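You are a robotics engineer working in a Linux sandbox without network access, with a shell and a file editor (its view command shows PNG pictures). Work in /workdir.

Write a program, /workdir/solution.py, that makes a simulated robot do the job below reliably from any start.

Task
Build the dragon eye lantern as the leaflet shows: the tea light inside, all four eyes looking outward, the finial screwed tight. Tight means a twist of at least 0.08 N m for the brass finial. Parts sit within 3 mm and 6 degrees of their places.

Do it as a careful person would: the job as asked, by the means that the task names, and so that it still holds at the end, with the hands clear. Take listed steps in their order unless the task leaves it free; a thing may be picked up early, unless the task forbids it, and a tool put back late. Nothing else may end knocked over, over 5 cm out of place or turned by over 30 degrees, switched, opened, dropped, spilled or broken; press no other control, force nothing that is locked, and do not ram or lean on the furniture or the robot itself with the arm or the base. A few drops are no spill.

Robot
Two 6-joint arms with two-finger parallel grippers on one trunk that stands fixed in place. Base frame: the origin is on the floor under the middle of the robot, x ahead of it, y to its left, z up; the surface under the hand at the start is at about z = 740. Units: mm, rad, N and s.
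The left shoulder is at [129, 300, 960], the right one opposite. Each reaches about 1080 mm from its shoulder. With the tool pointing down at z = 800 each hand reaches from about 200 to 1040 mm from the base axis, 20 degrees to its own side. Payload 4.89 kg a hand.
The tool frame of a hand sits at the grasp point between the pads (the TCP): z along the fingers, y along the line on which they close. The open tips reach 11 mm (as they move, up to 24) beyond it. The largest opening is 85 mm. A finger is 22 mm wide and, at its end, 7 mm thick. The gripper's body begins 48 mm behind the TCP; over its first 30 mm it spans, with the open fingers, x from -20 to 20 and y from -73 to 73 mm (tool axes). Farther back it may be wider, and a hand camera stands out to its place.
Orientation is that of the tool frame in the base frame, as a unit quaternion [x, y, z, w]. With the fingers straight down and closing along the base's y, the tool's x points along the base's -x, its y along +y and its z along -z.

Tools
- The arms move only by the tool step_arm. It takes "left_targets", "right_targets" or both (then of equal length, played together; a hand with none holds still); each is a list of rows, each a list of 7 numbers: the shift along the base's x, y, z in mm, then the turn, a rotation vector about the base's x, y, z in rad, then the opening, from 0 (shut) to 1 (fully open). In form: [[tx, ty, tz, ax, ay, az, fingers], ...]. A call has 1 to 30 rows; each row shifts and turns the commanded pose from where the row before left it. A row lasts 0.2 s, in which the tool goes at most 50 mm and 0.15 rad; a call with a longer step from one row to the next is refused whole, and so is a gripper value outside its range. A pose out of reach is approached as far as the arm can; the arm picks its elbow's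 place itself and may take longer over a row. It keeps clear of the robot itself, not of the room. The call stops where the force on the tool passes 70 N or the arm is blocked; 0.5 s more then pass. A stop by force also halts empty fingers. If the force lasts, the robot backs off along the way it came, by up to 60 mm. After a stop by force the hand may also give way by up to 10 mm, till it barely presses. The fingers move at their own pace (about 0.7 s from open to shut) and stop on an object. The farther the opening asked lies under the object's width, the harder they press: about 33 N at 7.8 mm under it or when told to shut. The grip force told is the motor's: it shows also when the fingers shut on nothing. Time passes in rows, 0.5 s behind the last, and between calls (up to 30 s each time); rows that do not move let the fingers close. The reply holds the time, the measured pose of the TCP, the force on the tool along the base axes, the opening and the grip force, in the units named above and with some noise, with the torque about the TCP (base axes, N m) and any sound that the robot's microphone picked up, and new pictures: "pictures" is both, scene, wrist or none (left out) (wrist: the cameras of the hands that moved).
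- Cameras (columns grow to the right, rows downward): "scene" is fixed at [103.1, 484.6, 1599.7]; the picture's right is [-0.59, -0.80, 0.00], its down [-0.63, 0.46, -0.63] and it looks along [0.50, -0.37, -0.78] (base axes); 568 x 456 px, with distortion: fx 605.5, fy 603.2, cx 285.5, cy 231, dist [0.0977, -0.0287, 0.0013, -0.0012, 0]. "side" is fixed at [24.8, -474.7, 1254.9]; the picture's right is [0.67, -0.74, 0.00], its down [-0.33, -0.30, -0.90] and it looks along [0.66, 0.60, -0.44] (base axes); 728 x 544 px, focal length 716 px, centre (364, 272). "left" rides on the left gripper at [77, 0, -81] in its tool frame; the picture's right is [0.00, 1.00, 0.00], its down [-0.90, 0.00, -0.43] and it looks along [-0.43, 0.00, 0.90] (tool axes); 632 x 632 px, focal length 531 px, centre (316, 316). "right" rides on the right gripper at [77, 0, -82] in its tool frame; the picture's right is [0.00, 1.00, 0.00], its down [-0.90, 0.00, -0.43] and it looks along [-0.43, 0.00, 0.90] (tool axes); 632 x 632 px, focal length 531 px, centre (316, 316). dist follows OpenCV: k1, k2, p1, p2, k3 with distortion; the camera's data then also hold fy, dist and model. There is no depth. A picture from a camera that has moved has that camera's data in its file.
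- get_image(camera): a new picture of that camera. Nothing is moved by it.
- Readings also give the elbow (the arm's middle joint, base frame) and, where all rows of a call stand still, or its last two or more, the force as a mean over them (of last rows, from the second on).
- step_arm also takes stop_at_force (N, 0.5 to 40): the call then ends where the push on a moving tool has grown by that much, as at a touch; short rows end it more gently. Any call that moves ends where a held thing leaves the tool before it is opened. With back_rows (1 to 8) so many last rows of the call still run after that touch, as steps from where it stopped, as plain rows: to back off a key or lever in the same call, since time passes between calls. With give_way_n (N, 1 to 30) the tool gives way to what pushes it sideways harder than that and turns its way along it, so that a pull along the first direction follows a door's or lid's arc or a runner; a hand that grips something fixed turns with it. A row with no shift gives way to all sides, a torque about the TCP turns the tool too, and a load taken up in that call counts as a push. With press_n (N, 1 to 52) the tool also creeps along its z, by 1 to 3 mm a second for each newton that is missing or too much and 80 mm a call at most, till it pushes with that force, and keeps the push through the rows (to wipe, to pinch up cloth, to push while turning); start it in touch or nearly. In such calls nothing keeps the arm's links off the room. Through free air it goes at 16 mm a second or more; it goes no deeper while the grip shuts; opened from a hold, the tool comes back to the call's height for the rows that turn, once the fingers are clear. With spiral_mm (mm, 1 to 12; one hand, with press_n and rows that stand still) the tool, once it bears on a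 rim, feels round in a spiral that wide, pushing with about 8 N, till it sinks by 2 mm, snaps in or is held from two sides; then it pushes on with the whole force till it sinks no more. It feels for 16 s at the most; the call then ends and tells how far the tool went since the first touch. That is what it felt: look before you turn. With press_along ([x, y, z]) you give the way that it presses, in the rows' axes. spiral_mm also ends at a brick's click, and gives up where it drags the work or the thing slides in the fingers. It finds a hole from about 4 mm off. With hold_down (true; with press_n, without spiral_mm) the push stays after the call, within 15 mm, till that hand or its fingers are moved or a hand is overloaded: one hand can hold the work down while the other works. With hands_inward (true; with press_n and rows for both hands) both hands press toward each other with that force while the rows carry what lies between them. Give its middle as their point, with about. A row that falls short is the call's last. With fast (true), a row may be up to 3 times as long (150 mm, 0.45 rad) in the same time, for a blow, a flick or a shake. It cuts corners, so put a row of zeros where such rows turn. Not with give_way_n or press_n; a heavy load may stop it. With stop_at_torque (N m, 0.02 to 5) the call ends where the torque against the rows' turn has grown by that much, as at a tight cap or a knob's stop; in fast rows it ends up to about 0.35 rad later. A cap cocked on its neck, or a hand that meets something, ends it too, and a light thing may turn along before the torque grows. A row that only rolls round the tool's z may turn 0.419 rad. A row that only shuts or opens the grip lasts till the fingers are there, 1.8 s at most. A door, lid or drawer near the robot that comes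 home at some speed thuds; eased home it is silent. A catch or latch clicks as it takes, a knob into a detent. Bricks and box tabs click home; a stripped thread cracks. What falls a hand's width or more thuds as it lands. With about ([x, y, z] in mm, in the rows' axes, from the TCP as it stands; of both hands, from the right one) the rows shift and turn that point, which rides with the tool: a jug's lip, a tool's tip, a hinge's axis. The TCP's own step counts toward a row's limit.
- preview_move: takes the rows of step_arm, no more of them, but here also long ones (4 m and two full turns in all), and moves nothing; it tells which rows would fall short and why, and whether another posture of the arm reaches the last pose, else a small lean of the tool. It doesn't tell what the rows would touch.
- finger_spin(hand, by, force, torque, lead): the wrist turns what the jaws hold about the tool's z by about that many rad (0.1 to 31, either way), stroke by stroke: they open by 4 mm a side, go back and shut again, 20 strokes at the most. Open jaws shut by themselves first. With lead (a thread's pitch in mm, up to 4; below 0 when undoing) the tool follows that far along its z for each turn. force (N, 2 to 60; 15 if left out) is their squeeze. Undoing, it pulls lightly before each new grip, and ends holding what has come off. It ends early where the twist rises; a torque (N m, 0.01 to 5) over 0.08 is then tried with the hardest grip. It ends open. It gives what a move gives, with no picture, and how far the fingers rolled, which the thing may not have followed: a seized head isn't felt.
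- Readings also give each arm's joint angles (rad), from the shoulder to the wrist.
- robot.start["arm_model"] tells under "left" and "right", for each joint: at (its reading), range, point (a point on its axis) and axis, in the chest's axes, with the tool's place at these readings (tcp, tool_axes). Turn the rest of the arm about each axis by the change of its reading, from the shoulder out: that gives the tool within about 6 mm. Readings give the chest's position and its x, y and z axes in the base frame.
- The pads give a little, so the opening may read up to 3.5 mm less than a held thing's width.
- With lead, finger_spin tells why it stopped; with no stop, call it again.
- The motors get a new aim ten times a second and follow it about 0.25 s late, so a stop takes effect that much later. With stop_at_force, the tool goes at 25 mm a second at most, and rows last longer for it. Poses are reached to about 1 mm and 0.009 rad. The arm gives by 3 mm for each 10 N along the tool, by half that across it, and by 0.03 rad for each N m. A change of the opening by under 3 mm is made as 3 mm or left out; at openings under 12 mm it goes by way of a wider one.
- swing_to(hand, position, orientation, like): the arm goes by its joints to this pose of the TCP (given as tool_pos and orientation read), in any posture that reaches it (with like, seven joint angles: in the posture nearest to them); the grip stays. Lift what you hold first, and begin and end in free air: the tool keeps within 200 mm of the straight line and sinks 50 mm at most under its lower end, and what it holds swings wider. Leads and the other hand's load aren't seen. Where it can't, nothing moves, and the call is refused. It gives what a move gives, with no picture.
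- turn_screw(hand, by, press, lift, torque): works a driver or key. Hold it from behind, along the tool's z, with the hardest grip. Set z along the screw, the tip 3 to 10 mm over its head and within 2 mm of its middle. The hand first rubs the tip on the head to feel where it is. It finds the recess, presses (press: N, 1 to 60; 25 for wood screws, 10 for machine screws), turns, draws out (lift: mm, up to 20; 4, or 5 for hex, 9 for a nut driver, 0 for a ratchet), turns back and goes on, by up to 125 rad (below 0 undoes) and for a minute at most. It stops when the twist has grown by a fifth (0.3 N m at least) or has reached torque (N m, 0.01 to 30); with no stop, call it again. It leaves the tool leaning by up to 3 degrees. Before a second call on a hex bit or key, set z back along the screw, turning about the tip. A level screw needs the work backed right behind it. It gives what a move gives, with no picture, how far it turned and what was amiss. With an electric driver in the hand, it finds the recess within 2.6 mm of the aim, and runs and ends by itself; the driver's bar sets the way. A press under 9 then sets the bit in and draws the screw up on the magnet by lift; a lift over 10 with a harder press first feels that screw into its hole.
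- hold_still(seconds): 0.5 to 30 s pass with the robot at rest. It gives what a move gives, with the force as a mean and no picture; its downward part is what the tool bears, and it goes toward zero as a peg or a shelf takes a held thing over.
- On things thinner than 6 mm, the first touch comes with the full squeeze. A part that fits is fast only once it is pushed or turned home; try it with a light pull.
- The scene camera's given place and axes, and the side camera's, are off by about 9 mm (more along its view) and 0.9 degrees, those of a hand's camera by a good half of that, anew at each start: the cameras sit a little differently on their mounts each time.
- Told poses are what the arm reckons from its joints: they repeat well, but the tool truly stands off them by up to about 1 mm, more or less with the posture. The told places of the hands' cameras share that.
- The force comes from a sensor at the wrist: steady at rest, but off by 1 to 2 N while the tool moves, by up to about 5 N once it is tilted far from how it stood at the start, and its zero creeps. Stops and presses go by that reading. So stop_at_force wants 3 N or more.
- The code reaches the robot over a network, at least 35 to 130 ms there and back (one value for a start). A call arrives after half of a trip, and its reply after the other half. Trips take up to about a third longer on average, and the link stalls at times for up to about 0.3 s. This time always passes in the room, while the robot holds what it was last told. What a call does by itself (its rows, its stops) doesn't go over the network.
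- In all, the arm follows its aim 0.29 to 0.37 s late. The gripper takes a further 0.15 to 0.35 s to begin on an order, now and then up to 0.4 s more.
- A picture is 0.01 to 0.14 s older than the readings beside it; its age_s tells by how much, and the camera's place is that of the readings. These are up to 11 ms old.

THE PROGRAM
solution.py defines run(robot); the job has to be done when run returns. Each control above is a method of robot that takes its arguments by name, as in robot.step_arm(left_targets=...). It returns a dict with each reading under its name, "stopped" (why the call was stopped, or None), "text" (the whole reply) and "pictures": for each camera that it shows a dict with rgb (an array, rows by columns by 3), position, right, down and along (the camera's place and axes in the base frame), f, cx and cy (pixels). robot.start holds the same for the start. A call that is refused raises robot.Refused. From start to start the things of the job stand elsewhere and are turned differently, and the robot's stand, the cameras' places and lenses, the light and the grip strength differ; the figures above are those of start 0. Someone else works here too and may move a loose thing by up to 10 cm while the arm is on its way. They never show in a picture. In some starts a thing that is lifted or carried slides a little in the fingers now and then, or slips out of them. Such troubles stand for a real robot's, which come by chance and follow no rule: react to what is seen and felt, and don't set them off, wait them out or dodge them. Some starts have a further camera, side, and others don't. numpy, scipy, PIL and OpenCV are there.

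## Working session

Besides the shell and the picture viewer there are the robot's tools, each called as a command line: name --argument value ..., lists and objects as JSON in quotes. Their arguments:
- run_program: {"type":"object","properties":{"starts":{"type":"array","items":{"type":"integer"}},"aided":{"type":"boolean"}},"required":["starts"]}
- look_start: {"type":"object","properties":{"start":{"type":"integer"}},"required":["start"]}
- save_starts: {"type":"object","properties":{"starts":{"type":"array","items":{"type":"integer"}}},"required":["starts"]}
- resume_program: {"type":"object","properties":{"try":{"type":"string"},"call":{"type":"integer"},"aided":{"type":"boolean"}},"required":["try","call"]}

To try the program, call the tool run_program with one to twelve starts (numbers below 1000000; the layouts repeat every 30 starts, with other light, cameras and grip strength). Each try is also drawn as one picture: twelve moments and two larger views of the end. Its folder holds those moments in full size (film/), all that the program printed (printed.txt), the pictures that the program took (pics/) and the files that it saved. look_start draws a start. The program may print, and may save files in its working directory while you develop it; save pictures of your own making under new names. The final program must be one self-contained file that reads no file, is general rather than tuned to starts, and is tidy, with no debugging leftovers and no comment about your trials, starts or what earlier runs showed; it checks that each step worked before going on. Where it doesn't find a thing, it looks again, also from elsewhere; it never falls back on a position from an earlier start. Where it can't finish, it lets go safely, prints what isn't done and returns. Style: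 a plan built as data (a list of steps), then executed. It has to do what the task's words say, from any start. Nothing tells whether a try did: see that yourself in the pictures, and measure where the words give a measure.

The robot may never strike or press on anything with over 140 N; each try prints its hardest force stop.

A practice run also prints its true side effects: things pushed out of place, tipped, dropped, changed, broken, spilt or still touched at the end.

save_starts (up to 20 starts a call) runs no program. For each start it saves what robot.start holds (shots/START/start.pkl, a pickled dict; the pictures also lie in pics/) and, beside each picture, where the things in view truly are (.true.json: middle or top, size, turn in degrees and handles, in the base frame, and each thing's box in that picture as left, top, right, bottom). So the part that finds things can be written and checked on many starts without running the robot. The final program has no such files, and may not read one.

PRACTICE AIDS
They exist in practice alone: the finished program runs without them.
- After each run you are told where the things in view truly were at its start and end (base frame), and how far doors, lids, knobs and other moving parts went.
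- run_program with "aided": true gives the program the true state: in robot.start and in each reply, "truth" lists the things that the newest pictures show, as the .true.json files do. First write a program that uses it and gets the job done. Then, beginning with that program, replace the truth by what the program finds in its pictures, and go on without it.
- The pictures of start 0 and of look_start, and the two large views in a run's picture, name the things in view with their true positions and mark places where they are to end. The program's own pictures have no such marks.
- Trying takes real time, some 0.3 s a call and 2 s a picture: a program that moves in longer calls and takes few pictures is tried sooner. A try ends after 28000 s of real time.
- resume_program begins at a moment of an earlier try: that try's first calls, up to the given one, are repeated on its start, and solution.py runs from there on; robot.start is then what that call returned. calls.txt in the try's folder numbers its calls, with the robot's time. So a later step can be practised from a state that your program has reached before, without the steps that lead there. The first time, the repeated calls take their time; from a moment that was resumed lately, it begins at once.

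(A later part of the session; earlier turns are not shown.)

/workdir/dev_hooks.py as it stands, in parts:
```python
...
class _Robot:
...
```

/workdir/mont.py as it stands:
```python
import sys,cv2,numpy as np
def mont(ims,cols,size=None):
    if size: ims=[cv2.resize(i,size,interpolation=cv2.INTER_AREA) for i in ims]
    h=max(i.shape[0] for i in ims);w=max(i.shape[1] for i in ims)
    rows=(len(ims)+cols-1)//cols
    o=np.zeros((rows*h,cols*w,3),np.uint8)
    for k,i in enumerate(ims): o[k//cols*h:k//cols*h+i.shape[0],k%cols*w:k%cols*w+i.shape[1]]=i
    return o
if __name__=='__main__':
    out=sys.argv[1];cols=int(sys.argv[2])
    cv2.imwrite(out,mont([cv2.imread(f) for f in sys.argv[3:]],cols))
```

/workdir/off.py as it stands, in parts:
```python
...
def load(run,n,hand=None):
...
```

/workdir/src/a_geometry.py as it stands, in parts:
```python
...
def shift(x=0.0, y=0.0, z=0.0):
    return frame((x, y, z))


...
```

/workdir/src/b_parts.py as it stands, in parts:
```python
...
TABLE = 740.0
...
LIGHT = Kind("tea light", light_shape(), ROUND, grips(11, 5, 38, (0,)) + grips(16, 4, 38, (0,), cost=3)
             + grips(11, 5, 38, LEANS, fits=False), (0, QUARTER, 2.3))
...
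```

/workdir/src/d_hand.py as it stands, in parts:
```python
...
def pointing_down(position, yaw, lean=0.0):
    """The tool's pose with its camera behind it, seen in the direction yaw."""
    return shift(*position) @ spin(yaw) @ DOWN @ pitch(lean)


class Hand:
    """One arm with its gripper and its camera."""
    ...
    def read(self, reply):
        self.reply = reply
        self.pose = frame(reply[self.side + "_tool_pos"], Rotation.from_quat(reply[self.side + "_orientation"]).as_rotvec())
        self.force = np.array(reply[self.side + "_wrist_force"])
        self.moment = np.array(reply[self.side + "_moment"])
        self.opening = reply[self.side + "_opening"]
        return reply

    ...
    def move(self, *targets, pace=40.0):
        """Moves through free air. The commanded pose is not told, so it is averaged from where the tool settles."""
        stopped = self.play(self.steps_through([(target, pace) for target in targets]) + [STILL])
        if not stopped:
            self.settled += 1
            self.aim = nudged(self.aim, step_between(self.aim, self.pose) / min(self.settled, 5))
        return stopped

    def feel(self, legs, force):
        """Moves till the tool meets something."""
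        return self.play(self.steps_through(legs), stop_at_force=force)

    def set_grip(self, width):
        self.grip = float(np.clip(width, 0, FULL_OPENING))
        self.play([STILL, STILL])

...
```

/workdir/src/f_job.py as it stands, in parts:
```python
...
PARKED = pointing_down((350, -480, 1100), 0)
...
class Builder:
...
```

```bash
        for like, margin in itertools.product(part.kind.likes, (8, 4)):
            tool, opening = pose @ like @ grip.tool, min(grip.width + 2 * margin, FULL_OPENING)
            drawn_back = np.linalg.norm((off_table(tool, grip.width) - tool)[:3, 3])
            if drawn_back < 14:
                strain = self.bench.strain(self.hand, off_table(tool, grip.width), opening, part)
                options.append((strain + 12 / margin + drawn_back / 5, like, opening))
        return cheapest(options)

    def best_put(self, part, held, width, goals):
        """The cost, the goal's index, the like and the height above the goal at which a held part is best let go."""
        options = []
        for (index, goal), like in itertools.product(enumerate(goals), part.kind.likes):
            for lift in (0, 3, 30, 38) if part.kind is PANE else (0, 3):
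                tool = shift(z=lift) @ goal @ like @ inverse(held)
                if lowest(hand_shape(round(width)), tool) > TABLE + 0.3:
                    strain = self.bench.strain(self.hand, tool, width + 8, part)
                    if np.isfinite(strain):
                        options.append((strain + min(lift, 5), index, like, lift))
                        break
        return cheapest(options)

    def best_grip(self, part, pose, goals, fitting):
        """The cost and the grip with which a part is best brought from a pose to one of the goals."""
        best = np.inf, None
        for grip in sorted(part.kind.grips, key=lambda grip: grip.cost):
            if (grip.fits or not fitting) and grip.cost + 3 < best[0]:
                cost = grip.cost + self.best_pick(part, pose, grip)[0]
                if cost < best[0]:
                    cost += self.best_put(part, inverse(grip.tool), grip.width, goals)[0]
                    best = cheapest([best, (cost, grip)])
        return best

    def free_seats(self, step):
        taken = [thing.seat for thing in self.bench.riders(self.base)]
        return [seat for seat in step.seats if not any(seat is other for other in taken)]

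    # ------------------------------------------------------------ handling

    def pick(self, part, grip):
        _, like, opening = self.best_pick(part, part.pose, grip)

        def tool():
            return off_table(part.pose @ like @ grip.tool, grip.width)

        def above():
            top = apply(part.pose, part.shape.points)[:, 2].max()
            return shift(z=top + 10 - lowest(hand_shape(round(opening)), tool())) @ tool()

        watched = [part.host, part] if part.host else [part]
        self.hand.grip = opening
        self.travel(self.overhead(above()))
        self.sight(self.look(), *watched)
        if self.hand.aim[2, 3] > above()[2, 3] + 25:
            self.lower(above())
            self.sight(self.look(), *watched)
        self.lower(tool())
        self.go(tool())
        self.hand.set_grip(0)
        self.load, self.width, self.held = part, grip.width, inverse(self.hand.pose) @ part.pose @ like
        self.held = shift(y=-apply(self.held, part.shape.middle * Z)[1]) @ inverse(tool()) @ part.pose @ like
        self.held = inverse(tool()) @ part.pose @ like
        part.host = part.seat = None
        self.check(None)
        self.go(shift(z=20) @ self.hand.aim, pace=5)

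    def put(self, step, seats):
        """Lowers the load into a free seat of the base, and tells whether it went home."""
        part = self.load
        self.go(self.overhead(self.hand.aim))
        cost, *choice = self.best_put(part, self.held, self.width, [self.base.pose @ seat for seat in seats])
        if np.isinf(cost):
            raise Trouble(f"the {part.kind.name} cannot be fitted as it is held")
        index, like, lift = choice
        seat = seats[index]
        guides = [thing for thing in self.bench.riders(self.base)
                  if thing.kind is step.guide and np.linalg.norm((thing.seat - seat)[:2, 3]) < 65]
        lift = step.mouth if step.screwed else lift

        def tool(height, dither=(0, 0)):
            """The guides may lean, so that the way in lies beside the seat."""
            leans = [apply(g.pose - self.base.pose @ g.seat, g.shape.high * Z) * (1, 1, 0) for g in guides]
            aside = (np.mean(leans, 0) if leans else 0) + np.r_[dither, 0]
            return shift(*aside * np.clip(height / step.mouth, 0.5, 1) + height * Z) @ self.base.pose @ seat @ like @ inverse(self.held)

        def take_aim():
            view = self.look()
            self.sight_load(view)
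            self.sight(view, self.base, *guides)

        for attempt, dither in enumerate(DITHERS):
            self.travel(self.overhead(tool(step.mouth + 18)) @ shift(x=-step.peek))
            take_aim()
            self.lower(tool(step.mouth + 6))
            take_aim()
            self.go(tool(step.mouth + 3, dither), pace=3)
            way = [(max(step.mouth - 5, lift), 1.2), (min(max(step.mouth - 5, lift), lift + 4), 5), (lift - (lift < 1) * 5, 1.2)]
            if step.screwed:
                way = [(0, 1.0)]
            touched = self.hand.feel([(tool(height, dither), pace) for height, pace in way], step.force + attempt)
            self.check(None)
            if self.hand.pose[2, 3] - tool(lift)[2, 3] > 1.2:
                self.sight_load(self.look())
            if self.hand.pose[2, 3] - tool(lift)[2, 3] < 1.5 and (touched or lift):
                return seat, like
            self.go(shift(z=step.mouth + 10 + tool(0)[2, 3] - self.hand.aim[2, 3]) @ self.hand.aim, pace=8)
        raise Trouble(f"the {part.kind.name} does not go in")

    def release(self):
        part, self.load, self.held = self.load, None, None
        self.hand.set_grip(self.width + 8)
        self.go(shift(z=30) @ self.hand.aim, pace=8)
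        self.go(self.overhead(shift(z=10) @ self.hand.aim))
        return part

    def set_down(self, goals):
        """Sets the load on the table at one of these poses."""
        part = self.load
        cost, *choice = self.best_put(part, self.held, self.width, goals)
        if np.isinf(cost):
            raise Trouble(f"there is no place to set the {part.kind.name} down")
        index, like, _ = choice
        goal = goals[index] @ like
        self.travel(self.overhead(goal @ inverse(self.held)))
        self.lower(shift(z=15) @ goal @ inverse(self.held))
        self.hand.feel([(shift(z=-6) @ goal @ inverse(self.held), 1.5)], 4)
        self.check(None)
        part.pose = goal
        self.release()

    def stage(self, part, goals):
        """Moves a part that cannot be fitted from where it lies to a pose from which it can."""
        for rest, spot in itertools.product(part.kind.rests(part.kind.tilts), self.bench.free_spots(part)):
            pose = shift(*spot) @ rest
            cost, grip = self.best_grip(part, part.pose, [pose], False)
            if np.isfinite(cost) and np.isfinite(self.best_grip(part, pose, goals, True)[0]):
                self.pick(part, grip)
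                return self.set_down([pose])
        raise Trouble(f"the {part.kind.name} cannot be taken where it lies")

    def screw(self):
        raise NotImplementedError

    def advance(self, step):
        """Makes one move towards the end of a step."""
        for thing in self.bench.things:
            if thing.lost:
                self.find(thing)
        seats = self.free_seats(step)
        goals = [self.base.pose @ seat for seat in seats]
        loose = [thing for thing in self.bench.things if thing.kind is step.part and thing.host is not self.base]
        part = min(loose, key=lambda thing: (thing.host is not None, thing.middle[0]))
        cost, grip = self.best_grip(part, part.pose, goals, True)
        if np.isinf(cost):
            return self.stage(part, goals)
        self.pick(part, grip)
        seat, like = self.put(step, seats)
        if step.screwed:
            self.screw()
        self.release()
        part.pose, part.host, part.seat = self.base.pose @ seat, self.base, seat
        self.sight(self.look(), self.base, part)

    def recover(self):
        """After trouble: a part that slipped is lost, and the hand goes up."""
        if self.load and not self.holding():
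            self.load.pose, self.load.lost = self.hand.pose @ self.held, True
            self.load = self.held = None
            self.hand.set_grip(self.width + 8)
        self.hand.move(self.overhead(self.hand.aim), pace=10)
        if self.load:
            raise RuntimeError("still holding")

    def carry_out(self, action, done, tries):
        for _ in range(tries):
            try:
                action()
                if done():
                    return True
            except Trouble as trouble:
                print(f"Trouble: {trouble}.")
                self.recover()
        return False

    def build(self):
        Hand(self.robot, "right").move(PARKED)
        if not self.carry_out(self.get_bearings, lambda: True, 3):
            return print("Not done: nothing is built.")
        for number, step in enumerate(PLAN):
            if not self.carry_out(lambda: self.advance(step), lambda: len(self.bench.riders(self.base)) > number, 6):
                return print("Not done:", ", ".join(later.part.name for later in PLAN[number:]))
        print("The lantern is built.")


def run(robot):
    Builder(robot).build()
E
python - <<'E'
s=open('/workdir/src/d_hand.py').read()
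s=s.replace('''    def steps_through(self, targets, pace):
        paths = [self.path(start, end, pace) for start, end in zip((self.aim, *targets), targets)]
        return [step_between(a, b) for poses in paths for a, b in zip(poses, poses[1:])]
''','''    def steps_through(self, legs):
        """The rows for a way given as poses, each with the pace at which to go there."""
        starts = [self.aim] + [end for end, _ in legs]
        paths = [self.path(start, end, pace) for start, (end, pace) in zip(starts, legs)]
        return [step_between(a, b) for poses in paths for a, b in zip(poses, poses[1:])]
''').replace("self.steps_through(targets, pace) + [STILL]","self.steps_through([(target, pace) for target in targets]) + [STILL]")
s=s.replace('''    def feel(self, target, pace, force):
        """Moves till the tool meets something."""
        return self.play(self.steps_through([target], pace), stop_at_force=force)''','''    def feel(self, legs, force):
        """Moves till the tool meets something."""
        return self.play(self.steps_through(legs), stop_at_force=force)''')
open('/workdir/src/d_hand.py','w').write(s)
s=open('/workdir/src/f_job.py').read()
s=s.replace('''        self.load, self.width, self.held = part, grip.width, inverse(self.hand.pose) @ part.pose @ like
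        self.held = shift(y=-apply(self.held, part.shape.middle * Z)[1]) @ inverse(tool()) @ part.pose @ like
        self.held = inverse(tool()) @ part.pose @ like
''','''        self.load, self.width, self.held = part, grip.width, inverse(tool()) @ part.pose @ like
''')
open('/workdir/src/f_job.py','w').write(s)
E
cat > dev_hooks.py <<'E'


# ---- development hooks
import pickle,time as _time,traceback
np.set_printoptions(precision=2,suppress=True,linewidth=200)
_n=[0];_calls=[0];_B=[None];_log=open('log.txt','w')
def log(*a): print(*a,file=_log,flush=True)
def pp(T): return f'{T[:3,3]} rot {np.degrees(turn_of(T))}'
def _state(b):
    th=b.bench.things
    return dict(things=[(t.kind.name,t.pose.copy(),th.index(t.host) if t.host else None,t.seat,t.lost) for t in th],load=th.index(b.load) if b.load else None,held=b.held,width=b.width,err=b.hand.mount_error,grey=b.hand.grey,mount=b.hand.mount,aim=b.hand.aim,grip=b.hand.grip,clutter=b.bench.clutter.copy(),calls=_calls[0])
class _Robot:
    def __init__(s,r): s._r=r;s.start=r.start;s.Refused=r.Refused
    def __getattr__(s,k):
        def f(**a):
            _calls[0]+=1;return getattr(s._r,k)(**a)
        return f
def _dev_look(self):
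    rep=self.robot.get_image(camera=self.side);pic=rep['pictures'][self.side]
    v=View(self,pic);d=dict(pic);d['png']=cv2.imencode('.png',np.asarray(d.pop('rgb')))[1]
    d.update(w=self.opening,side=self.side,mount=self.mount,err=self.mount_error,grey=self.grey,truth=rep.get('truth'),state=_state(_B[0]))
    v.n=_n[0];pickle.dump(d,open(f'v_{_n[0]:03d}_.pkl','wb'));_n[0]+=1
    log(f'  look {v.n} call {_calls[0]} t={self.reply.get("time")} at {pp(v.tool@DOWN)}')
    return v
Hand.look=_dev_look
def _wrap(cls,name,before=None,after=None):
    f=getattr(cls,name)
    def g(s,*a,**k):
        x=before(s,*a,**k) if before else None
        r=f(s,*a,**k)
        if after: after(s,r,x,*a,**k)
        return r
    setattr(cls,name,g)
def _fs(f): return f'n{f.samples} e{f.edges:.2f} c{f.colours:.2f}'+('' if f.good else ' BAD' if f.seen else ' unseen')
_last=[None];_bf=best_fit
def best_fit(*a,**k):
    _last[0]=_bf(*a,**k);return _last[0]
def _d(a,b):
    s=step_between(a,b);return f'{s[:3]} {np.degrees(s[3:])}'
def st(h,tag=''):
    r=h.reply
    log(f"  {tag} call {_calls[0]} t={r.get('time')} p={h.pose[:3,3]} F={h.force} M={h.moment} w={h.opening} stop={r['stopped']}",[l for l in r['text'].split('\n') if not l.startswith(('left','right','chest','time','stopped','stops'))])
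_wrap(Bench,'fit',lambda s,t,v:t.host.pose@t.seat if t.host else t.pose.copy(),lambda s,r,x,t,v:log(f'    fit {t.kind.name} {_fs(r)} {_d(x,r.pose)}'))
_wrap(Bench,'candidates',None,lambda s,r,x,t,*a,**k:log(f'    candidates {t.kind.name}',[f'{c:.2f} {p[:3,3].round()} {np.degrees(lean_of(p)):.0f}' for c,p in r[:4]]))
_wrap(Bench,'spot',None,lambda s,r,x,t,*a,**k:log(f'    spot {t.kind.name} {r} {_fs(_last[0]) if _last[0] else None} {pp(t.pose)}'))
_wrap(Builder,'sight_load',lambda s,v:v.tool@s.held,lambda s,r,x,v:log(f'    load {_fs(_last[0])} {_d(x,s.load.pose)} held {pp(s.held@DOWN)}'))
_wrap(Hand,'feel',lambda s,legs,f:legs[-1][0][2,3],lambda s,r,x,legs,f:st(s,f'feel {f}N to {x:.1f}') if r or legs[0][1]<4 else None)
_wrap(Hand,'set_grip',None,lambda s,r,x,w:st(s,f'grip {w}'))
_wrap(Hand,'move',None,lambda s,r,x,*t,**k:st(s,f'MOVE off {_d(t[-1],s.pose)}') if r or np.abs(step_between(t[-1],s.pose)[:3]).max()>2 else None)
_wrap(Builder,'pick',lambda s,p,g:log(f'PICK {p.kind.name} {pp(p.pose)} grip {pp(g.tool@DOWN)}'))
_wrap(Builder,'put',lambda s,*a:log('PUT'))
_wrap(Builder,'set_down',lambda s,*a:log('SET DOWN'))
_wrap(Builder,'find',lambda s,t:log('FIND',t.kind.name))
_wrap(Builder,'get_bearings',None,lambda s,r,x:log('mount',pp(s.hand.mount_error)))
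def _mark(s,*a):
    log(f'== call {_calls[0]} t={s.hand.reply.get("time")} cpu={_time.process_time():.0f}');pickle.dump(_state(s),open(f's_{_calls[0]:04d}.pkl','wb'))
_wrap(Builder,'advance',_mark)
_wrap(Builder,'recover',lambda s:log('TROUBLE',traceback.format_exc().strip().split('\n')[-1],_fs(_last[0]) if _last[0] else ''))
def restore(robot,path):
    S=pickle.load(open(path,'rb'));b=Builder.__new__(Builder);b.robot=_Robot(robot);_B[0]=b;_calls[0]=S['calls']
    h=b.hand=Hand.__new__(Hand);h.robot,h.side,h.sign=b.robot,'left',1;h.pose=S['aim'];h.reply={};h.shoulder=np.array([60.,420,960])
    h.mount,h.mount_error,h.grey,h.aim,h.grip,h.settled=S['mount'],S['err'],S['grey'],S['aim'],S['grip'],3
    b.bench=Bench();K={k.name:k for k in globals().values() if isinstance(k,Kind)}
    th=b.bench.things=[Thing(K[n],p,None,seat) for n,p,_,seat,_ in S['things']]
    for t,(n,p,host,seat,lost) in zip(th,S['things']):
        t.host=None if host is None else th[host];t.lost=lost
        for step in PLAN:
            for s in step.seats:
                if seat is not None and t.kind is step.part and np.allclose(s,seat): t.seat=s
    b.bench.clutter=S['clutter'];b.base=[t for t in th if t.kind is BASE][0];b.leaflet=th[0]
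    b.load=None if S['load'] is None else th[S['load']];b.held,b.width=S['held'],S['width']
    h.play([STILL]);return b
def run(robot):
    b=_B[0]=Builder(_Robot(robot))
    try: b.build()
    except Exception: print(traceback.format_exc()[-900:]);log(traceback.format_exc())
E
cat > build.sh <<'E'
#!/bin/bash
cd /workdir && cat src/[a-z]_*.py dev_hooks.py "$@" > solution.py && python -c "import ast;ast.parse(open('solution.py').read())"
E
chmod +x build.sh
cat > x_screw.py <<'E'
def _screw(s):
    _mark(s);raise RuntimeError('at screw')
Builder.screw=_screw
E
./build.sh x_screw.py
sed -i "s/    if 'jpg' in d: d\['rgb'\]=cv2.imdecode(d\['jpg'\],1)/    if 'png' in d: d['rgb']=cv2.imdecode(d['png'],1)/; s/^NAMES=.*/NAMES={'lantern base':BASE,'electric tea light':LIGHT,'grooved post':POST,'eye pane':PANE,'lantern roof':ROOF,'brass finial':FINIAL,'post holder':POST_HOLDER,'pane holder':PANE_HOLDER,'leaflet':LEAFLET}/" off.py
cat > tmp.py <<'E'
exec(open('off.py').read())
for k in (BASE,LIGHT,POST,PANE,ROOF,FINIAL,POST_HOLDER,PANE_HOLDER,LEAFLET): print(k.name,len(k.rests((0,))),len(k.rests(k.tilts)),len(k.grips),len(k.shape.wire))
print(len(hand_shape(30).wire))
class R: pass
for s in range(30):
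    R.start=pickle.load(open(f'shots/{s}/start.pkl','rb'));b=Builder(R);T={}
    import json
    for f in glob.glob(f'shots/{s}/pics/*.true.json'):
        j=json.load(open(f))
        for t in (j if isinstance(j,list) else j['things']):
            if t['name'] in NAMES: T[t['name']]=t
    for t in T.values():
        for th in b.bench.things:
            if th.kind is NAMES[t['name']] and not th.host: b.bench.move(th,true_pose(t));th.lost=False
    b.bench.clutter[:]=-1;b.bench.clutter[CELLS[:,1]<-260]=1
    o=[];t0=time.time()
    for step in PLAN:
        seats=b.free_seats(step);goals=[b.base.pose@x for x in seats]
        part=min([t for t in b.bench.things if t.kind is step.part and t.host is not b.base],key=lambda t:t.middle[0])
        cost,g=b.best_grip(part,part.pose,goals,True);i=0
        if g is None:
            sp=b.bench.free_spots(part);c2,g2=b.best_grip(part,part.pose,[shift(*x)@r for x in sp for r in part.kind.rests((0,))],False);o.append(f'[{part.kind.name} {part.lost} stage {c2:.1f} {len(sp)}]')
        else:
            i=b.best_put(part,inverse(g.tool),g.width,goals)[1];o.append(f'{cost:.1f}'+('*' if g.cost else ''))
        part.pose,part.host,part.seat=goals[i],b.base,seats[i]
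    print(s,*o,f'{time.time()-t0:.1f}s',flush=True)
E
OMP_NUM_THREADS=1 python tmp.py
```

```text
base 6 6 0 1438
tea light 1 49 10 432
post 6 18 11 818
pane 24 24 22 503
roof 6 6 15 796
finial 1 49 9 326
post holder 12 12 0 758
pane holder 24 24 0 1418
leaflet 24 24 0 1273
2468
0 5.7 3.2 3.2 3.2 3.1 3.5 3.6 4.0 3.9 2.9 4.3 0.7s
1 5.7 3.2 3.2 3.2 3.1 3.6 3.6 3.9 3.9 3.1 4.9 0.6s
2 5.6 3.3 3.3 3.3 3.2 3.6 3.8 3.8 3.8 3.3 4.3 0.7s
3 5.7 3.2 3.2 3.2 3.1 3.6 3.7 3.9 3.9 3.1 4.3 0.6s
4 5.7 3.2 3.2 3.2 3.1 3.6 3.6 4.0 3.9 2.9 4.3 0.6s
5 5.7 3.3 3.3 3.3 3.2 3.4 3.7 3.9 3.8 3.0 [finial False stage 5.7 4] 0.9s
6 5.8 3.2 3.2 3.2 3.1 3.4 3.7 3.9 3.8 3.1 4.3 0.6s
7 5.8 3.2 3.2 3.2 3.1 3.6 3.7 3.9 3.8 3.4 4.3 0.6s
8 5.9 3.3 3.3 3.3 3.2 3.6 3.8 3.8 3.8 3.2 4.3 0.6s
9 5.8 3.3 3.3 3.3 3.2 3.5 3.7 3.9 3.8 3.1 4.5 0.6s
10 6.2 3.3 3.3 3.5 3.2 3.7 3.8 3.8 3.7 3.3 4.6 0.8s
11 5.6 3.2 3.2 3.3 3.2 3.7 3.7 3.8 3.7 3.3 4.5 0.6s
12 5.6 3.1 3.1 3.1 3.0 3.6 3.6 3.9 3.9 [roof False stage 5.4 4] 4.3 0.6s
13 5.6 3.2 3.2 3.2 3.1 3.6 3.8 3.8 3.9 [roof False stage 5.3 4] 4.8 0.9s
14 5.6 3.1 3.1 3.1 3.0 3.6 3.6 3.9 3.9 3.0 4.4 0.6s
15 6.0 3.3 3.3 3.3 3.1 3.5 3.6 4.0 3.9 3.1 4.3 0.6s
16 5.6 3.3 3.3 3.3 3.2 3.4 3.8 3.9 3.9 3.1 5.0 0.6s
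17 6.0 3.4 3.4 3.4 3.3 3.7 3.7 3.9 3.8 3.6 4.5 0.7s
18 5.7 3.3 3.3 3.3 3.2 3.6 3.6 4.0 3.9 3.1 4.3 0.7s
19 [tea light False stage 6.4 4] 3.1 3.1 3.1 3.0 3.5 3.7 3.9 3.9 3.2 4.3 0.8s
20 5.7 3.2 3.2 3.2 3.1 3.5 3.7 3.9 3.9 3.1 [finial False stage 5.5 4] 0.9s
21 5.8 3.2 3.2 3.2 3.1 3.5 3.7 3.8 3.9 3.1 4.3 0.6s
22 5.9 3.2 3.2 3.2 3.1 3.5 3.6 4.0 3.9 3.1 4.3 0.6s
23 5.6 3.1 3.1 3.2 3.1 3.6 3.6 3.9 3.9 3.1 4.3 0.6s
24 5.7 3.2 3.2 3.2 3.1 3.6 3.6 4.0 3.9 3.1 4.4 0.6s
25 5.6 3.3 3.2 3.3 3.2 3.5 3.7 3.9 3.9 3.1 4.3 0.6s
26 5.5 3.5 3.5 3.5 3.2 3.7 3.8 3.8 3.8 3.5 4.3 0.6s
27 5.5 3.3 3.3 3.3 3.2 3.7 3.7 3.8 3.8 3.2 4.9 0.7s
28 6.0 3.2 3.2 3.2 3.1 3.5 3.7 3.9 3.9 3.1 4.3 0.6s
29 6.4 3.1 3.1 3.1 3.0 3.5 3.7 3.9 3.8 3.0 4.3 0.8s
```

run_program --starts '[1]' --aided true

```text
start 1: the program ran to its end; ended at 257 s after 114 calls; force stops 0; side effects: lantern light broken; picture: runs/011_start1/film.png
truly, at the start (base frame, mm): lantern base middle [580.0, 144.0, 754.0], turned -27.0 degrees; electric tea light middle [509.0, -61.0, 761.0], turned 27.0 degrees; grooved post middle [586.0, -13.0, 802.0], turned -85.0 degrees; eye pane middle [514.0, 324.0, 793.0], turned -87.0 degrees; grooved post middle [633.0, -9.0, 802.0], turned -85.0 degrees; eye pane middle [563.0, 326.0, 793.0], turned -87.0 degrees; grooved post middle [681.0, -5.0, 802.0], turned -85.0 degrees; eye pane middle [613.0, 329.0, 793.0], turned -87.0 degrees; grooved post middle [729.0, 0.0, 802.0], turned -85.0 degrees; eye pane middle [663.0, 331.0, 793.0], turned -87.0 degrees; lantern roof middle [603.0, -173.0, 772.0], turned -95.0 degrees; brass finial middle [719.0, 139.0, 755.0], turned -41.0 degrees; pane holder middle [594.0, 328.0, 753.0], turned -87.0 degrees;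 post holder middle [657.0, -7.0, 753.0], turned -85.0 degrees; nylon bush middle [578.0, -356.0, 761.0], turned -90.0 degrees
truly, at the end (base frame, mm): lantern base middle [580.0, 144.0, 754.0], turned -27.0 degrees; electric tea light middle [509.0, -63.0, 761.0], turned 27.0 degrees; grooved post middle [586.0, -13.0, 802.0], turned -85.0 degrees; eye pane middle [514.0, 324.0, 793.0], turned -87.0 degrees; grooved post middle [633.0, -9.0, 802.0], turned -85.0 degrees; eye pane middle [563.0, 326.0, 793.0], turned -87.0 degrees; grooved post middle [681.0, -5.0, 802.0], turned -85.0 degrees; eye pane middle [613.0, 329.0, 793.0], turned -87.0 degrees; grooved post middle [729.0, 0.0, 802.0], turned -85.0 degrees; eye pane middle [663.0, 331.0, 793.0], turned -87.0 degrees; lantern roof middle [603.0, -173.0, 772.0], turned -95.0 degrees; brass finial middle [719.0, 139.0, 755.0], turned -41.0 degrees; post holder middle [657.0, -7.0, 753.0], turned -85.0 degrees; nylon bush middle [578.0, -356.0, 761.0], turned -90.0 degrees; spacer pillar middle [630.0, -365.0, 776.0], turned -90.0 degrees; nylon bush middle [578.0, -402.0, 761.0], turned -90.0 degrees
Trouble: the tea light slipped out of the fingers.
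Trouble: the tea light slipped out of the fingers.
Trouble: the tea light slipped out of the fingers.
Trouble: the tea light is not where it was.
Trouble: the tea light slipped out of the fingers.
Trouble: the tea light slipped out of the fingers.
Not done: tea light, post, post, post, post, pane, pane, pane, pane, roof, finial
```

```bash
cd /workdir && head -60 runs/011_start1/log.txt | cut -c1-220; ls runs/011_start1 | head -30; tail -3 runs/011_start1/printed.txt
```

```text
  look 0 call 3 t=5.3 at [ 449.78  400.42 1080.38] rot [-0.   -0.01  0.01]
  look 1 call 5 t=7.9 at [ 680.06  399.88 1080.27] rot [ 0.03  0.08 -0.2 ]
  look 2 call 7 t=10.8 at [ 679.07  129.84 1080.37] rot [ 0.03  0.07 -0.16]
  look 3 call 9 t=13.6 at [ 639.56 -110.4  1079.77] rot [ 0.03  0.08 -0.19]
  look 4 call 11 t=16.0 at [ 449.74 -130.12 1080.05] rot [0.02 0.09 0.32]
  look 5 call 13 t=18.8 at [ 449.29  129.13 1079.8 ] rot [0.14 0.13 0.24]
    candidates leaflet ['1.78 [868. 113. 740.] 0', '0.81 [1021.  -76.  740.] 0', '0.73 [ 446. -271.  740.] 0', '0.68 [ 649. -274.  740.] 0']
    candidates base ['2.56 [575. 153. 740.] 0', '2.56 [575. 153. 740.] 0', '2.55 [575. 153. 740.] 0', '2.54 [576. 152. 740.] 0']
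  look 6 call 15 t=32.5 at [546.   153.2  904.79] rot [ 0.05 -0.16  0.24]
  look 7 call 17 t=36.0 at [587.25 185.47 930.08] rot [-15.13  21.96  67.75]
  look 8 call 19 t=41.0 at [587.52 121.29 930.  ] rot [ 15.18  22.08 -67.31]
  look 9 call 21 t=46.0 at [563.6  127.37 905.51] rot [ 0.15 -0.32 68.53]
  look 10 call 23 t=51.0 at [563.98 179.49 904.39] rot [ -0.27   0.07 -68.71]
    candidates leaflet ['1.92 [873. 106. 740.] 0', '0.71 [ 450. -275.  740.] 0', '0.70 [ 468. -281.  740.] 0', '0.67 [1013.   23.  740.] 0']
    fit leaflet n1374 e0.59 c0.79 [-0.08  0.03  0.18] [ 0.    0.   -0.02]
    spot leaflet True n1374 e0.59 c0.79 [873.93 102.32 740.5 ] rot [ -0.    -0.   -99.24]
    candidates pane holder ['2.07 [590. 329. 740.] 0', '2.04 [590. 329. 740.] 0', '2.03 [591. 329. 740.] 0', '1.43 [590. 329. 740.] 0']
    fit pane holder n663 e0.58 c0.92 [-0.37  0.09  0.04] [ 0.    0.   -0.22]
    fit pane n182 e0.62 c0.73 [ 0.85 -0.33  0.14] [ 0.14 -1.47  0.86]
    fit pane n195 e0.61 c0.77 [-0.75 -0.04 -0.2 ] [-0.17  1.01  0.11]
    fit pane n291 e0.66 c0.77 [ 0.17  0.33 -0.01] [-0.14  0.13  0.38]
    fit pane n263 e0.56 c0.79 [ 1.02  0.36 -0.03] [-0.67 -0.6   0.14]
    spot pane holder True n263 e0.56 c0.79 [589.18 327.98 740.13] rot [  0.     0.   -87.26]
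    candidates post holder ['3.53 [657.  -6. 740.] 0', '3.49 [657.  -6. 740.] 0', '1.81 [610. -11. 740.] 0', '1.70 [608. -10. 740.] 0']
    fit post holder n649 e0.65 c0.96 [-0.81 -0.88 -0.01] [0.   0.   0.53]
    fit post n530 e0.55 c0.94 [0.56 0.33 0.03] [0.1  0.23 0.05]
    fit post n514 e0.70 c0.97 [0.13 1.55 0.3 ] [0.68 0.51 0.05]
    fit post n493 e0.81 c0.95 [ 0.62  1.18 -0.08] [-0.17  0.19 -0.12]
    fit post n553 e0.73 c0.97 [0.15 1.33 0.06] [-0.13  0.39 -0.23]
    spot post holder True n553 e0.73 c0.97 [656.34  -6.67 740.03] rot [ 0.    0.   95.29]
    candidates roof ['2.29 [ 603. -170.  740.] 0', '2.27 [ 602. -172.  740.] 0', '2.27 [ 603. -172.  740.] 0', '2.26 [ 602. -171.  740.] 0']
    fit roof n577 e0.65 c0.99 [ 0.   -0.03 -0.15] [ 0.  0. -0.]
    spot roof True n577 e0.65 c0.99 [ 603.19 -172.87  739.69] rot [ 0.    0.   -4.57]
    candidates tea light ['0.95 [508. -60. 740.] 0', '0.66 [358. 547. 740.] 0', '0.64 [355. 547. 740.] 0', '0.59 [419. 540. 740.] 0']
    fit tea light n153 e0.64 c0.72 [ 0.    0.   -0.02] [0.   0.   0.01]
    spot tea light True n153 e0.64 c0.72 [508.33 -60.72 739.96] rot [ 0.   0.  13.8]
    candidates finial ['2.61 [719. 139. 740.] 0', '2.55 [718. 140. 740.] 0', '0.00 [ 334. -426.  740.] 0', '0.00 [334. 620. 740.] 0']
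    fit finial n132 e0.63 c0.89 [ 0.   -0.02 -0.01] [ 0.  0. -0.]
    spot finial True n132 e0.63 c0.89 [718.44 139.03 739.98] rot [0.   0.   1.72]
mount [-4.73 -0.94  2.51] rot [-0.63 -0.32  0.16]
== call 23 t=51.0 cpu=40
PICK tea light [508.33 -60.72 739.96] rot [ 0.   0.  13.8] grip [ 0.    0.   29.29] rot [0. 0. 0.]
  look 11 call 25 t=82.9 at [507.54 -60.11 891.63] rot [ -0.11   0.2  -16.22]
    fit tea light n113 e0.95 c0.96 [ 0.27 -0.64  0.02] [0.   0.   0.01]
  look 12 call 28 t=88.9 at [508.66 -61.44 814.26] rot [ -0.12   0.18 -16.23]
    fit tea light n162 e0.96 c0.98 [ 0.32 -0.07  0.21] [0.   0.   0.01]
  grip 0 call 32 t=96.1 p=[508.8 -61.2 770.2] F=[0.  0.4 1.6] M=[-0.05  0.03  0.01] w=33.1 stop=None []
TROUBLE <run_path>.Trouble: the tea light slipped out of the fingers n162 e0.96 c0.98
  grip 46 call 33 t=97.6 p=[508.6 -61.2 769.3] F=[-0.1  0.2  0.1] M=[-0.03 -0.01  0.01] w=45.7 stop=None []
== call 34 t=101.2 cpu=40
FIND tea light
  look 13 call 36 t=103.3 at [435.01 -61.54 995.52] rot [ 0.22  0.04 -0.05]
  look 14 call 38 t=106.7 at [ 521.29  -29.73 1030.54] rot [-15.26  21.97  67.69]
  look 15 call 40 t=111.8 at [ 521.14  -93.8  1030.42] rot [ 15.03  22.13 -67.39]
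    candidates tea light ['2.27 [509. -60. 740.] 0', '0.00 [ 561. -205.  740.] 0', '0.00 [580. -19. 740.] 0', '0.00 [580.  -9. 740.] 0']
    fit tea light n176 e0.66 c0.84 [-0.02 -0.    0.03] [0. 0. 0.]
    spot tea light True n176 e0.66 c0.84 [509.48 -58.73 740.05] rot [-0.    0.    0.83]
PICK tea light [509.48 -58.73 740.05] rot [-0.    0.    0.83] grip [ 0.    0.   29.29] rot [0. 0. 0.]
  look 16 call 42 t=115.7 at [509.87 -59.22 893.22] rot [  0.13  -0.13 -14.12]
    fit tea light n114 e0.59 c0.88 [-0.47 -0.52  0.  ] [-0.   0.  -0.1]
calls.txt
film
film.png
log.txt
pics
printed.txt
s_0023.pkl
s_0034.pkl
s_0051.pkl
s_0068.pkl
s_0080.pkl
s_0097.pkl
solution.py
v_000_.pkl
v_001_.pkl
v_002_.pkl
v_003_.pkl
v_004_.pkl
v_005_.pkl
v_006_.pkl
v_007_.pkl
v_008_.pkl
v_009_.pkl
v_010_.pkl
v_011_.pkl
v_012_.pkl
v_013_.pkl
v_014_.pkl
v_015_.pkl
v_016_.pkl
Trouble: the tea light slipped out of the fingers.
Trouble: the tea light slipped out of the fingers.
Not done: tea light, post, post, post, post, pane, pane, pane, pane, roof, finial
```

```bash
cd /workdir && grep -E "grip|MOVE|feel|TROUBLE" runs/011_start1/log.txt | cut -c1-200; grep -n -i -E "light|broken" runs/007_start0/printed.txt | head; grep -m3 "shut" runs/007_start0/printed.txt; cat > tomont.py <<'E'
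import sys
exec(open('/workdir/off.py').read())
out,cols,run=sys.argv[1],int(sys.argv[2]),sys.argv[3]
ims=[]
for n in sys.argv[4:]:
    v=load(run,int(n));i=(255*(v.image[...,::-1]/255)**.75).astype(np.uint8).copy()
    cv2.putText(i,v.name,(5,15),0,0.5,(0,0,255),1);ims.append(i)
cv2.imwrite(out,mont(ims,cols,(474,474) if cols>3 else None))
E
python tomont.py v/a.png 3 runs/011_start1 12 16 17
```

```text
PICK tea light [508.33 -60.72 739.96] rot [ 0.   0.  13.8] grip [ 0.    0.   29.29] rot [0. 0. 0.]
  grip 0 call 32 t=96.1 p=[508.8 -61.2 770.2] F=[0.  0.4 1.6] M=[-0.05  0.03  0.01] w=33.1 stop=None []
TROUBLE <run_path>.Trouble: the tea light slipped out of the fingers n162 e0.96 c0.98
  grip 46 call 33 t=97.6 p=[508.6 -61.2 769.3] F=[-0.1  0.2  0.1] M=[-0.03 -0.01  0.01] w=45.7 stop=None []
PICK tea light [509.48 -58.73 740.05] rot [-0.    0.    0.83] grip [ 0.    0.   29.29] rot [0. 0. 0.]
  grip 0 call 49 t=129.4 p=[509.4 -59.7 770.4] F=[-0.2  0.2  0.3] M=[-0.03 -0.01  0.  ] w=32.8 stop=None []
TROUBLE <run_path>.Trouble: the tea light slipped out of the fingers n163 e0.46 c0.82
  grip 46 call 50 t=131.0 p=[509.4 -59.7 770.4] F=[-0.1 -0.1  0.5] M=[0.02 0.   0.  ] w=46.4 stop=None []
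PICK tea light [508.13 -60.81 740.05] rot [-0.    0.   -6.85] grip [ 0.    0.   29.29] rot [0. 0. 0.]
  grip 0 call 66 t=163.0 p=[509.5 -61.8 771. ] F=[0.1 0.4 0.3] M=[-0.05  0.02  0.01] w=32.8 stop=None []
TROUBLE <run_path>.Trouble: the tea light slipped out of the fingers n162 e0.47 c0.85
  grip 46 call 67 t=164.5 p=[509.5 -61.8 771. ] F=[0.2 0.3 0.2] M=[-0.04  0.04  0.01] w=46.1 stop=None []
PICK tea light [507.95 -62.93 740.04] rot [ 0.   -0.   10.17] grip [ 0.    0.   29.29] rot [0. 0. 0.]
TROUBLE <run_path>.Trouble: the tea light is not where it was n162 e0.40 c0.85 BAD
PICK tea light [507.96 -63.14 740.02] rot [0.  0.  3.4] grip [ 0.    0.   29.29] rot [0. 0. 0.]
  grip 0 call 95 t=219.2 p=[508.3 -64.5 771. ] F=[-0.1  0.   0.9] M=[-0.01 -0.02  0.02] w=32.4 stop=None []
TROUBLE <run_path>.Trouble: the tea light slipped out of the fingers n163 e0.46 c0.84
  grip 46 call 96 t=220.7 p=[508.3 -64.5 771. ] F=[-0.1  0.   0.2] M=[ 0.   -0.01  0.01] w=46.1 stop=None []
PICK tea light [508.82 -61.71 740.03] rot [-0.   -0.   10.39] grip [ 0.    0.   29.29] rot [0. 0. 0.]
  grip 0 call 112 t=252.0 p=[509.  -63.1 769.9] F=[0.  0.3 0.4] M=[-0.02 -0.01  0.01] w=32.0 stop=None []
TROUBLE <run_path>.Trouble: the tea light slipped out of the fingers n134 e0.42 c0.79
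  grip 46 call 113 t=253.5 p=[509.  -63.1 769.9] F=[-0.2  0.5  0.3] M=[-0.07 -0.02  0.02] w=45.7 stop=None []
2:light pre [ 467.76 -156.85  740.  ] rot [ 0.  0. -5.] 0.87622434
7:light held change [ 0.61 -0.05 -0.28] rot [ 0.01 -0.11  0.  ] 0.19426128
  shut t=31.1 p=[ 467.7 -156.7  775.5] F=[0.4 0.3 0.7] M=[-0.04  0.06  0.  ] w=36.8 gf=32.5 stop=None []
  shut t=70.2 p=[457.   61.  848.7] F=[0.5 0.3 0.3] M=[-0.04  0.08  0.01] w=16.1 gf=32.7 stop=None []
  shut t=109.7 p=[504.5  64.7 850. ] F=[0.4 0.3 0.7] M=[-0.03  0.06  0.01] w=16.1 gf=32.7 stop=None []
```

View /workdir/v/a.png

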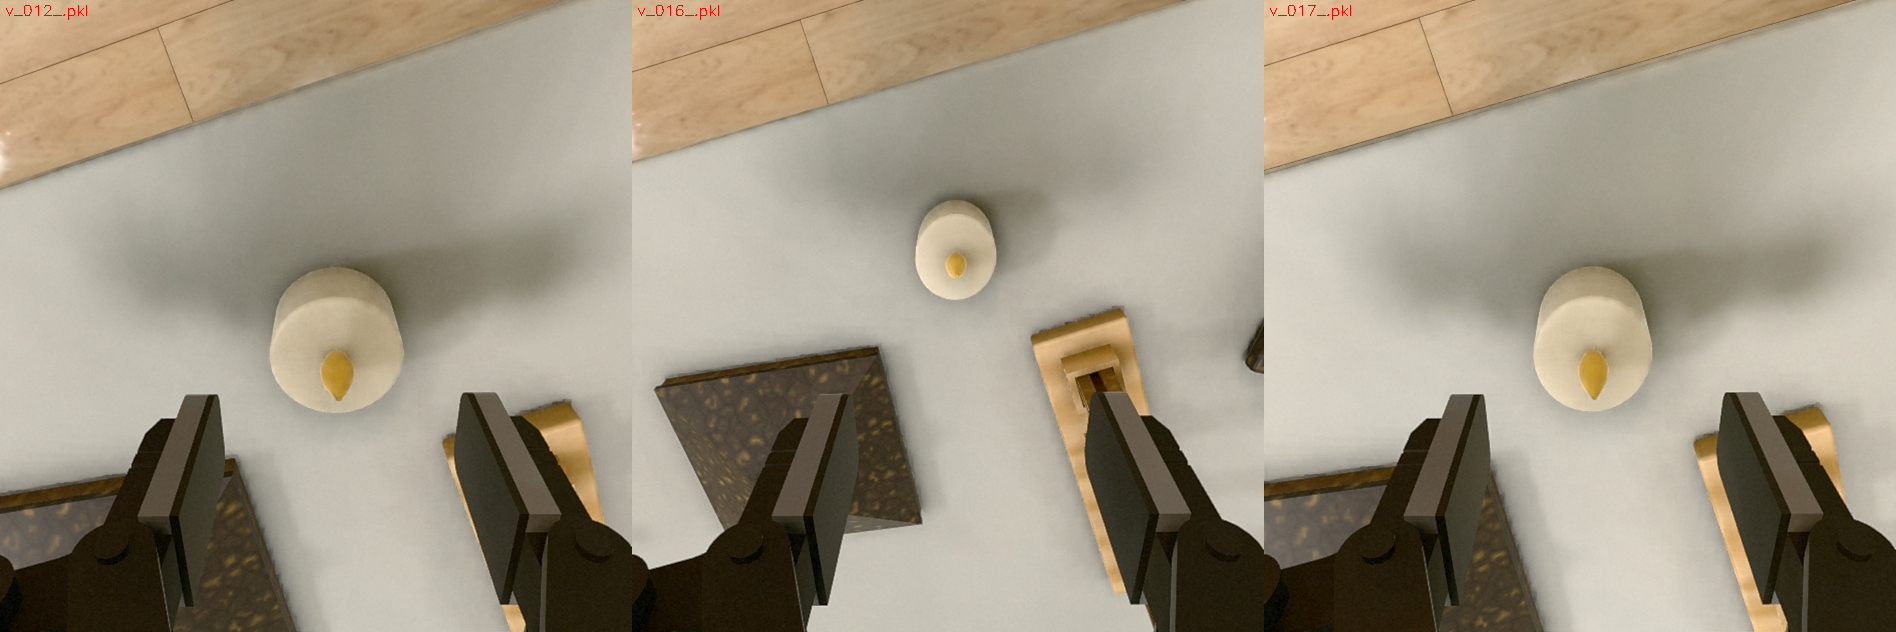

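```bash
cd /workdir && sed -i "s/ w={h.opening} stop=/ w={h.opening} gf={r.get(h.side+'_gripper_force')} stop=/" dev_hooks.py && cat > x_light.py <<'E'
def run(robot):
    b=_B[0]=Builder(_Robot(robot));h=b.hand
    Hand(robot,'right').move(PARKED)
    t=[t for t in robot.start['truth'] if t['name']=='electric tea light'][0]
    c=np.array([*t['centre'][:2],TABLE]);part=[t for t in b.bench.things if t.kind is LIGHT][0];part.pose=shift(*c);part.lost=False
    yaw=0.0;tool=pointing_down(c+[0,0,29.3],yaw);h.grip=52
    h.move(shift(z=200)@tool,shift(z=45)@tool);h.feel([(tool,4)],6);h.move(tool)
    for w in (39,38.5,38,37.5,37,36.5,36,35,34,32,30,0):
        h.set_grip(w);a=(h.opening,h.reply['left_gripper_force']);r=h.read(robot.hold_still(seconds=1));a2=(h.opening,r['left_gripper_force'])
        h.move(shift(z=6)@tool,pace=3);rep=robot.get_image(camera='left')
        z=[t for t in rep['truth'] if t['name']=='electric tea light'][0]
        h.move(tool,pace=3);h.set_grip(46)
        print(w,a,a2,'z',z['foot_top_z'][0],z['size'][:2])
E
./build.sh x_light.py
```

```text
(no output)
```

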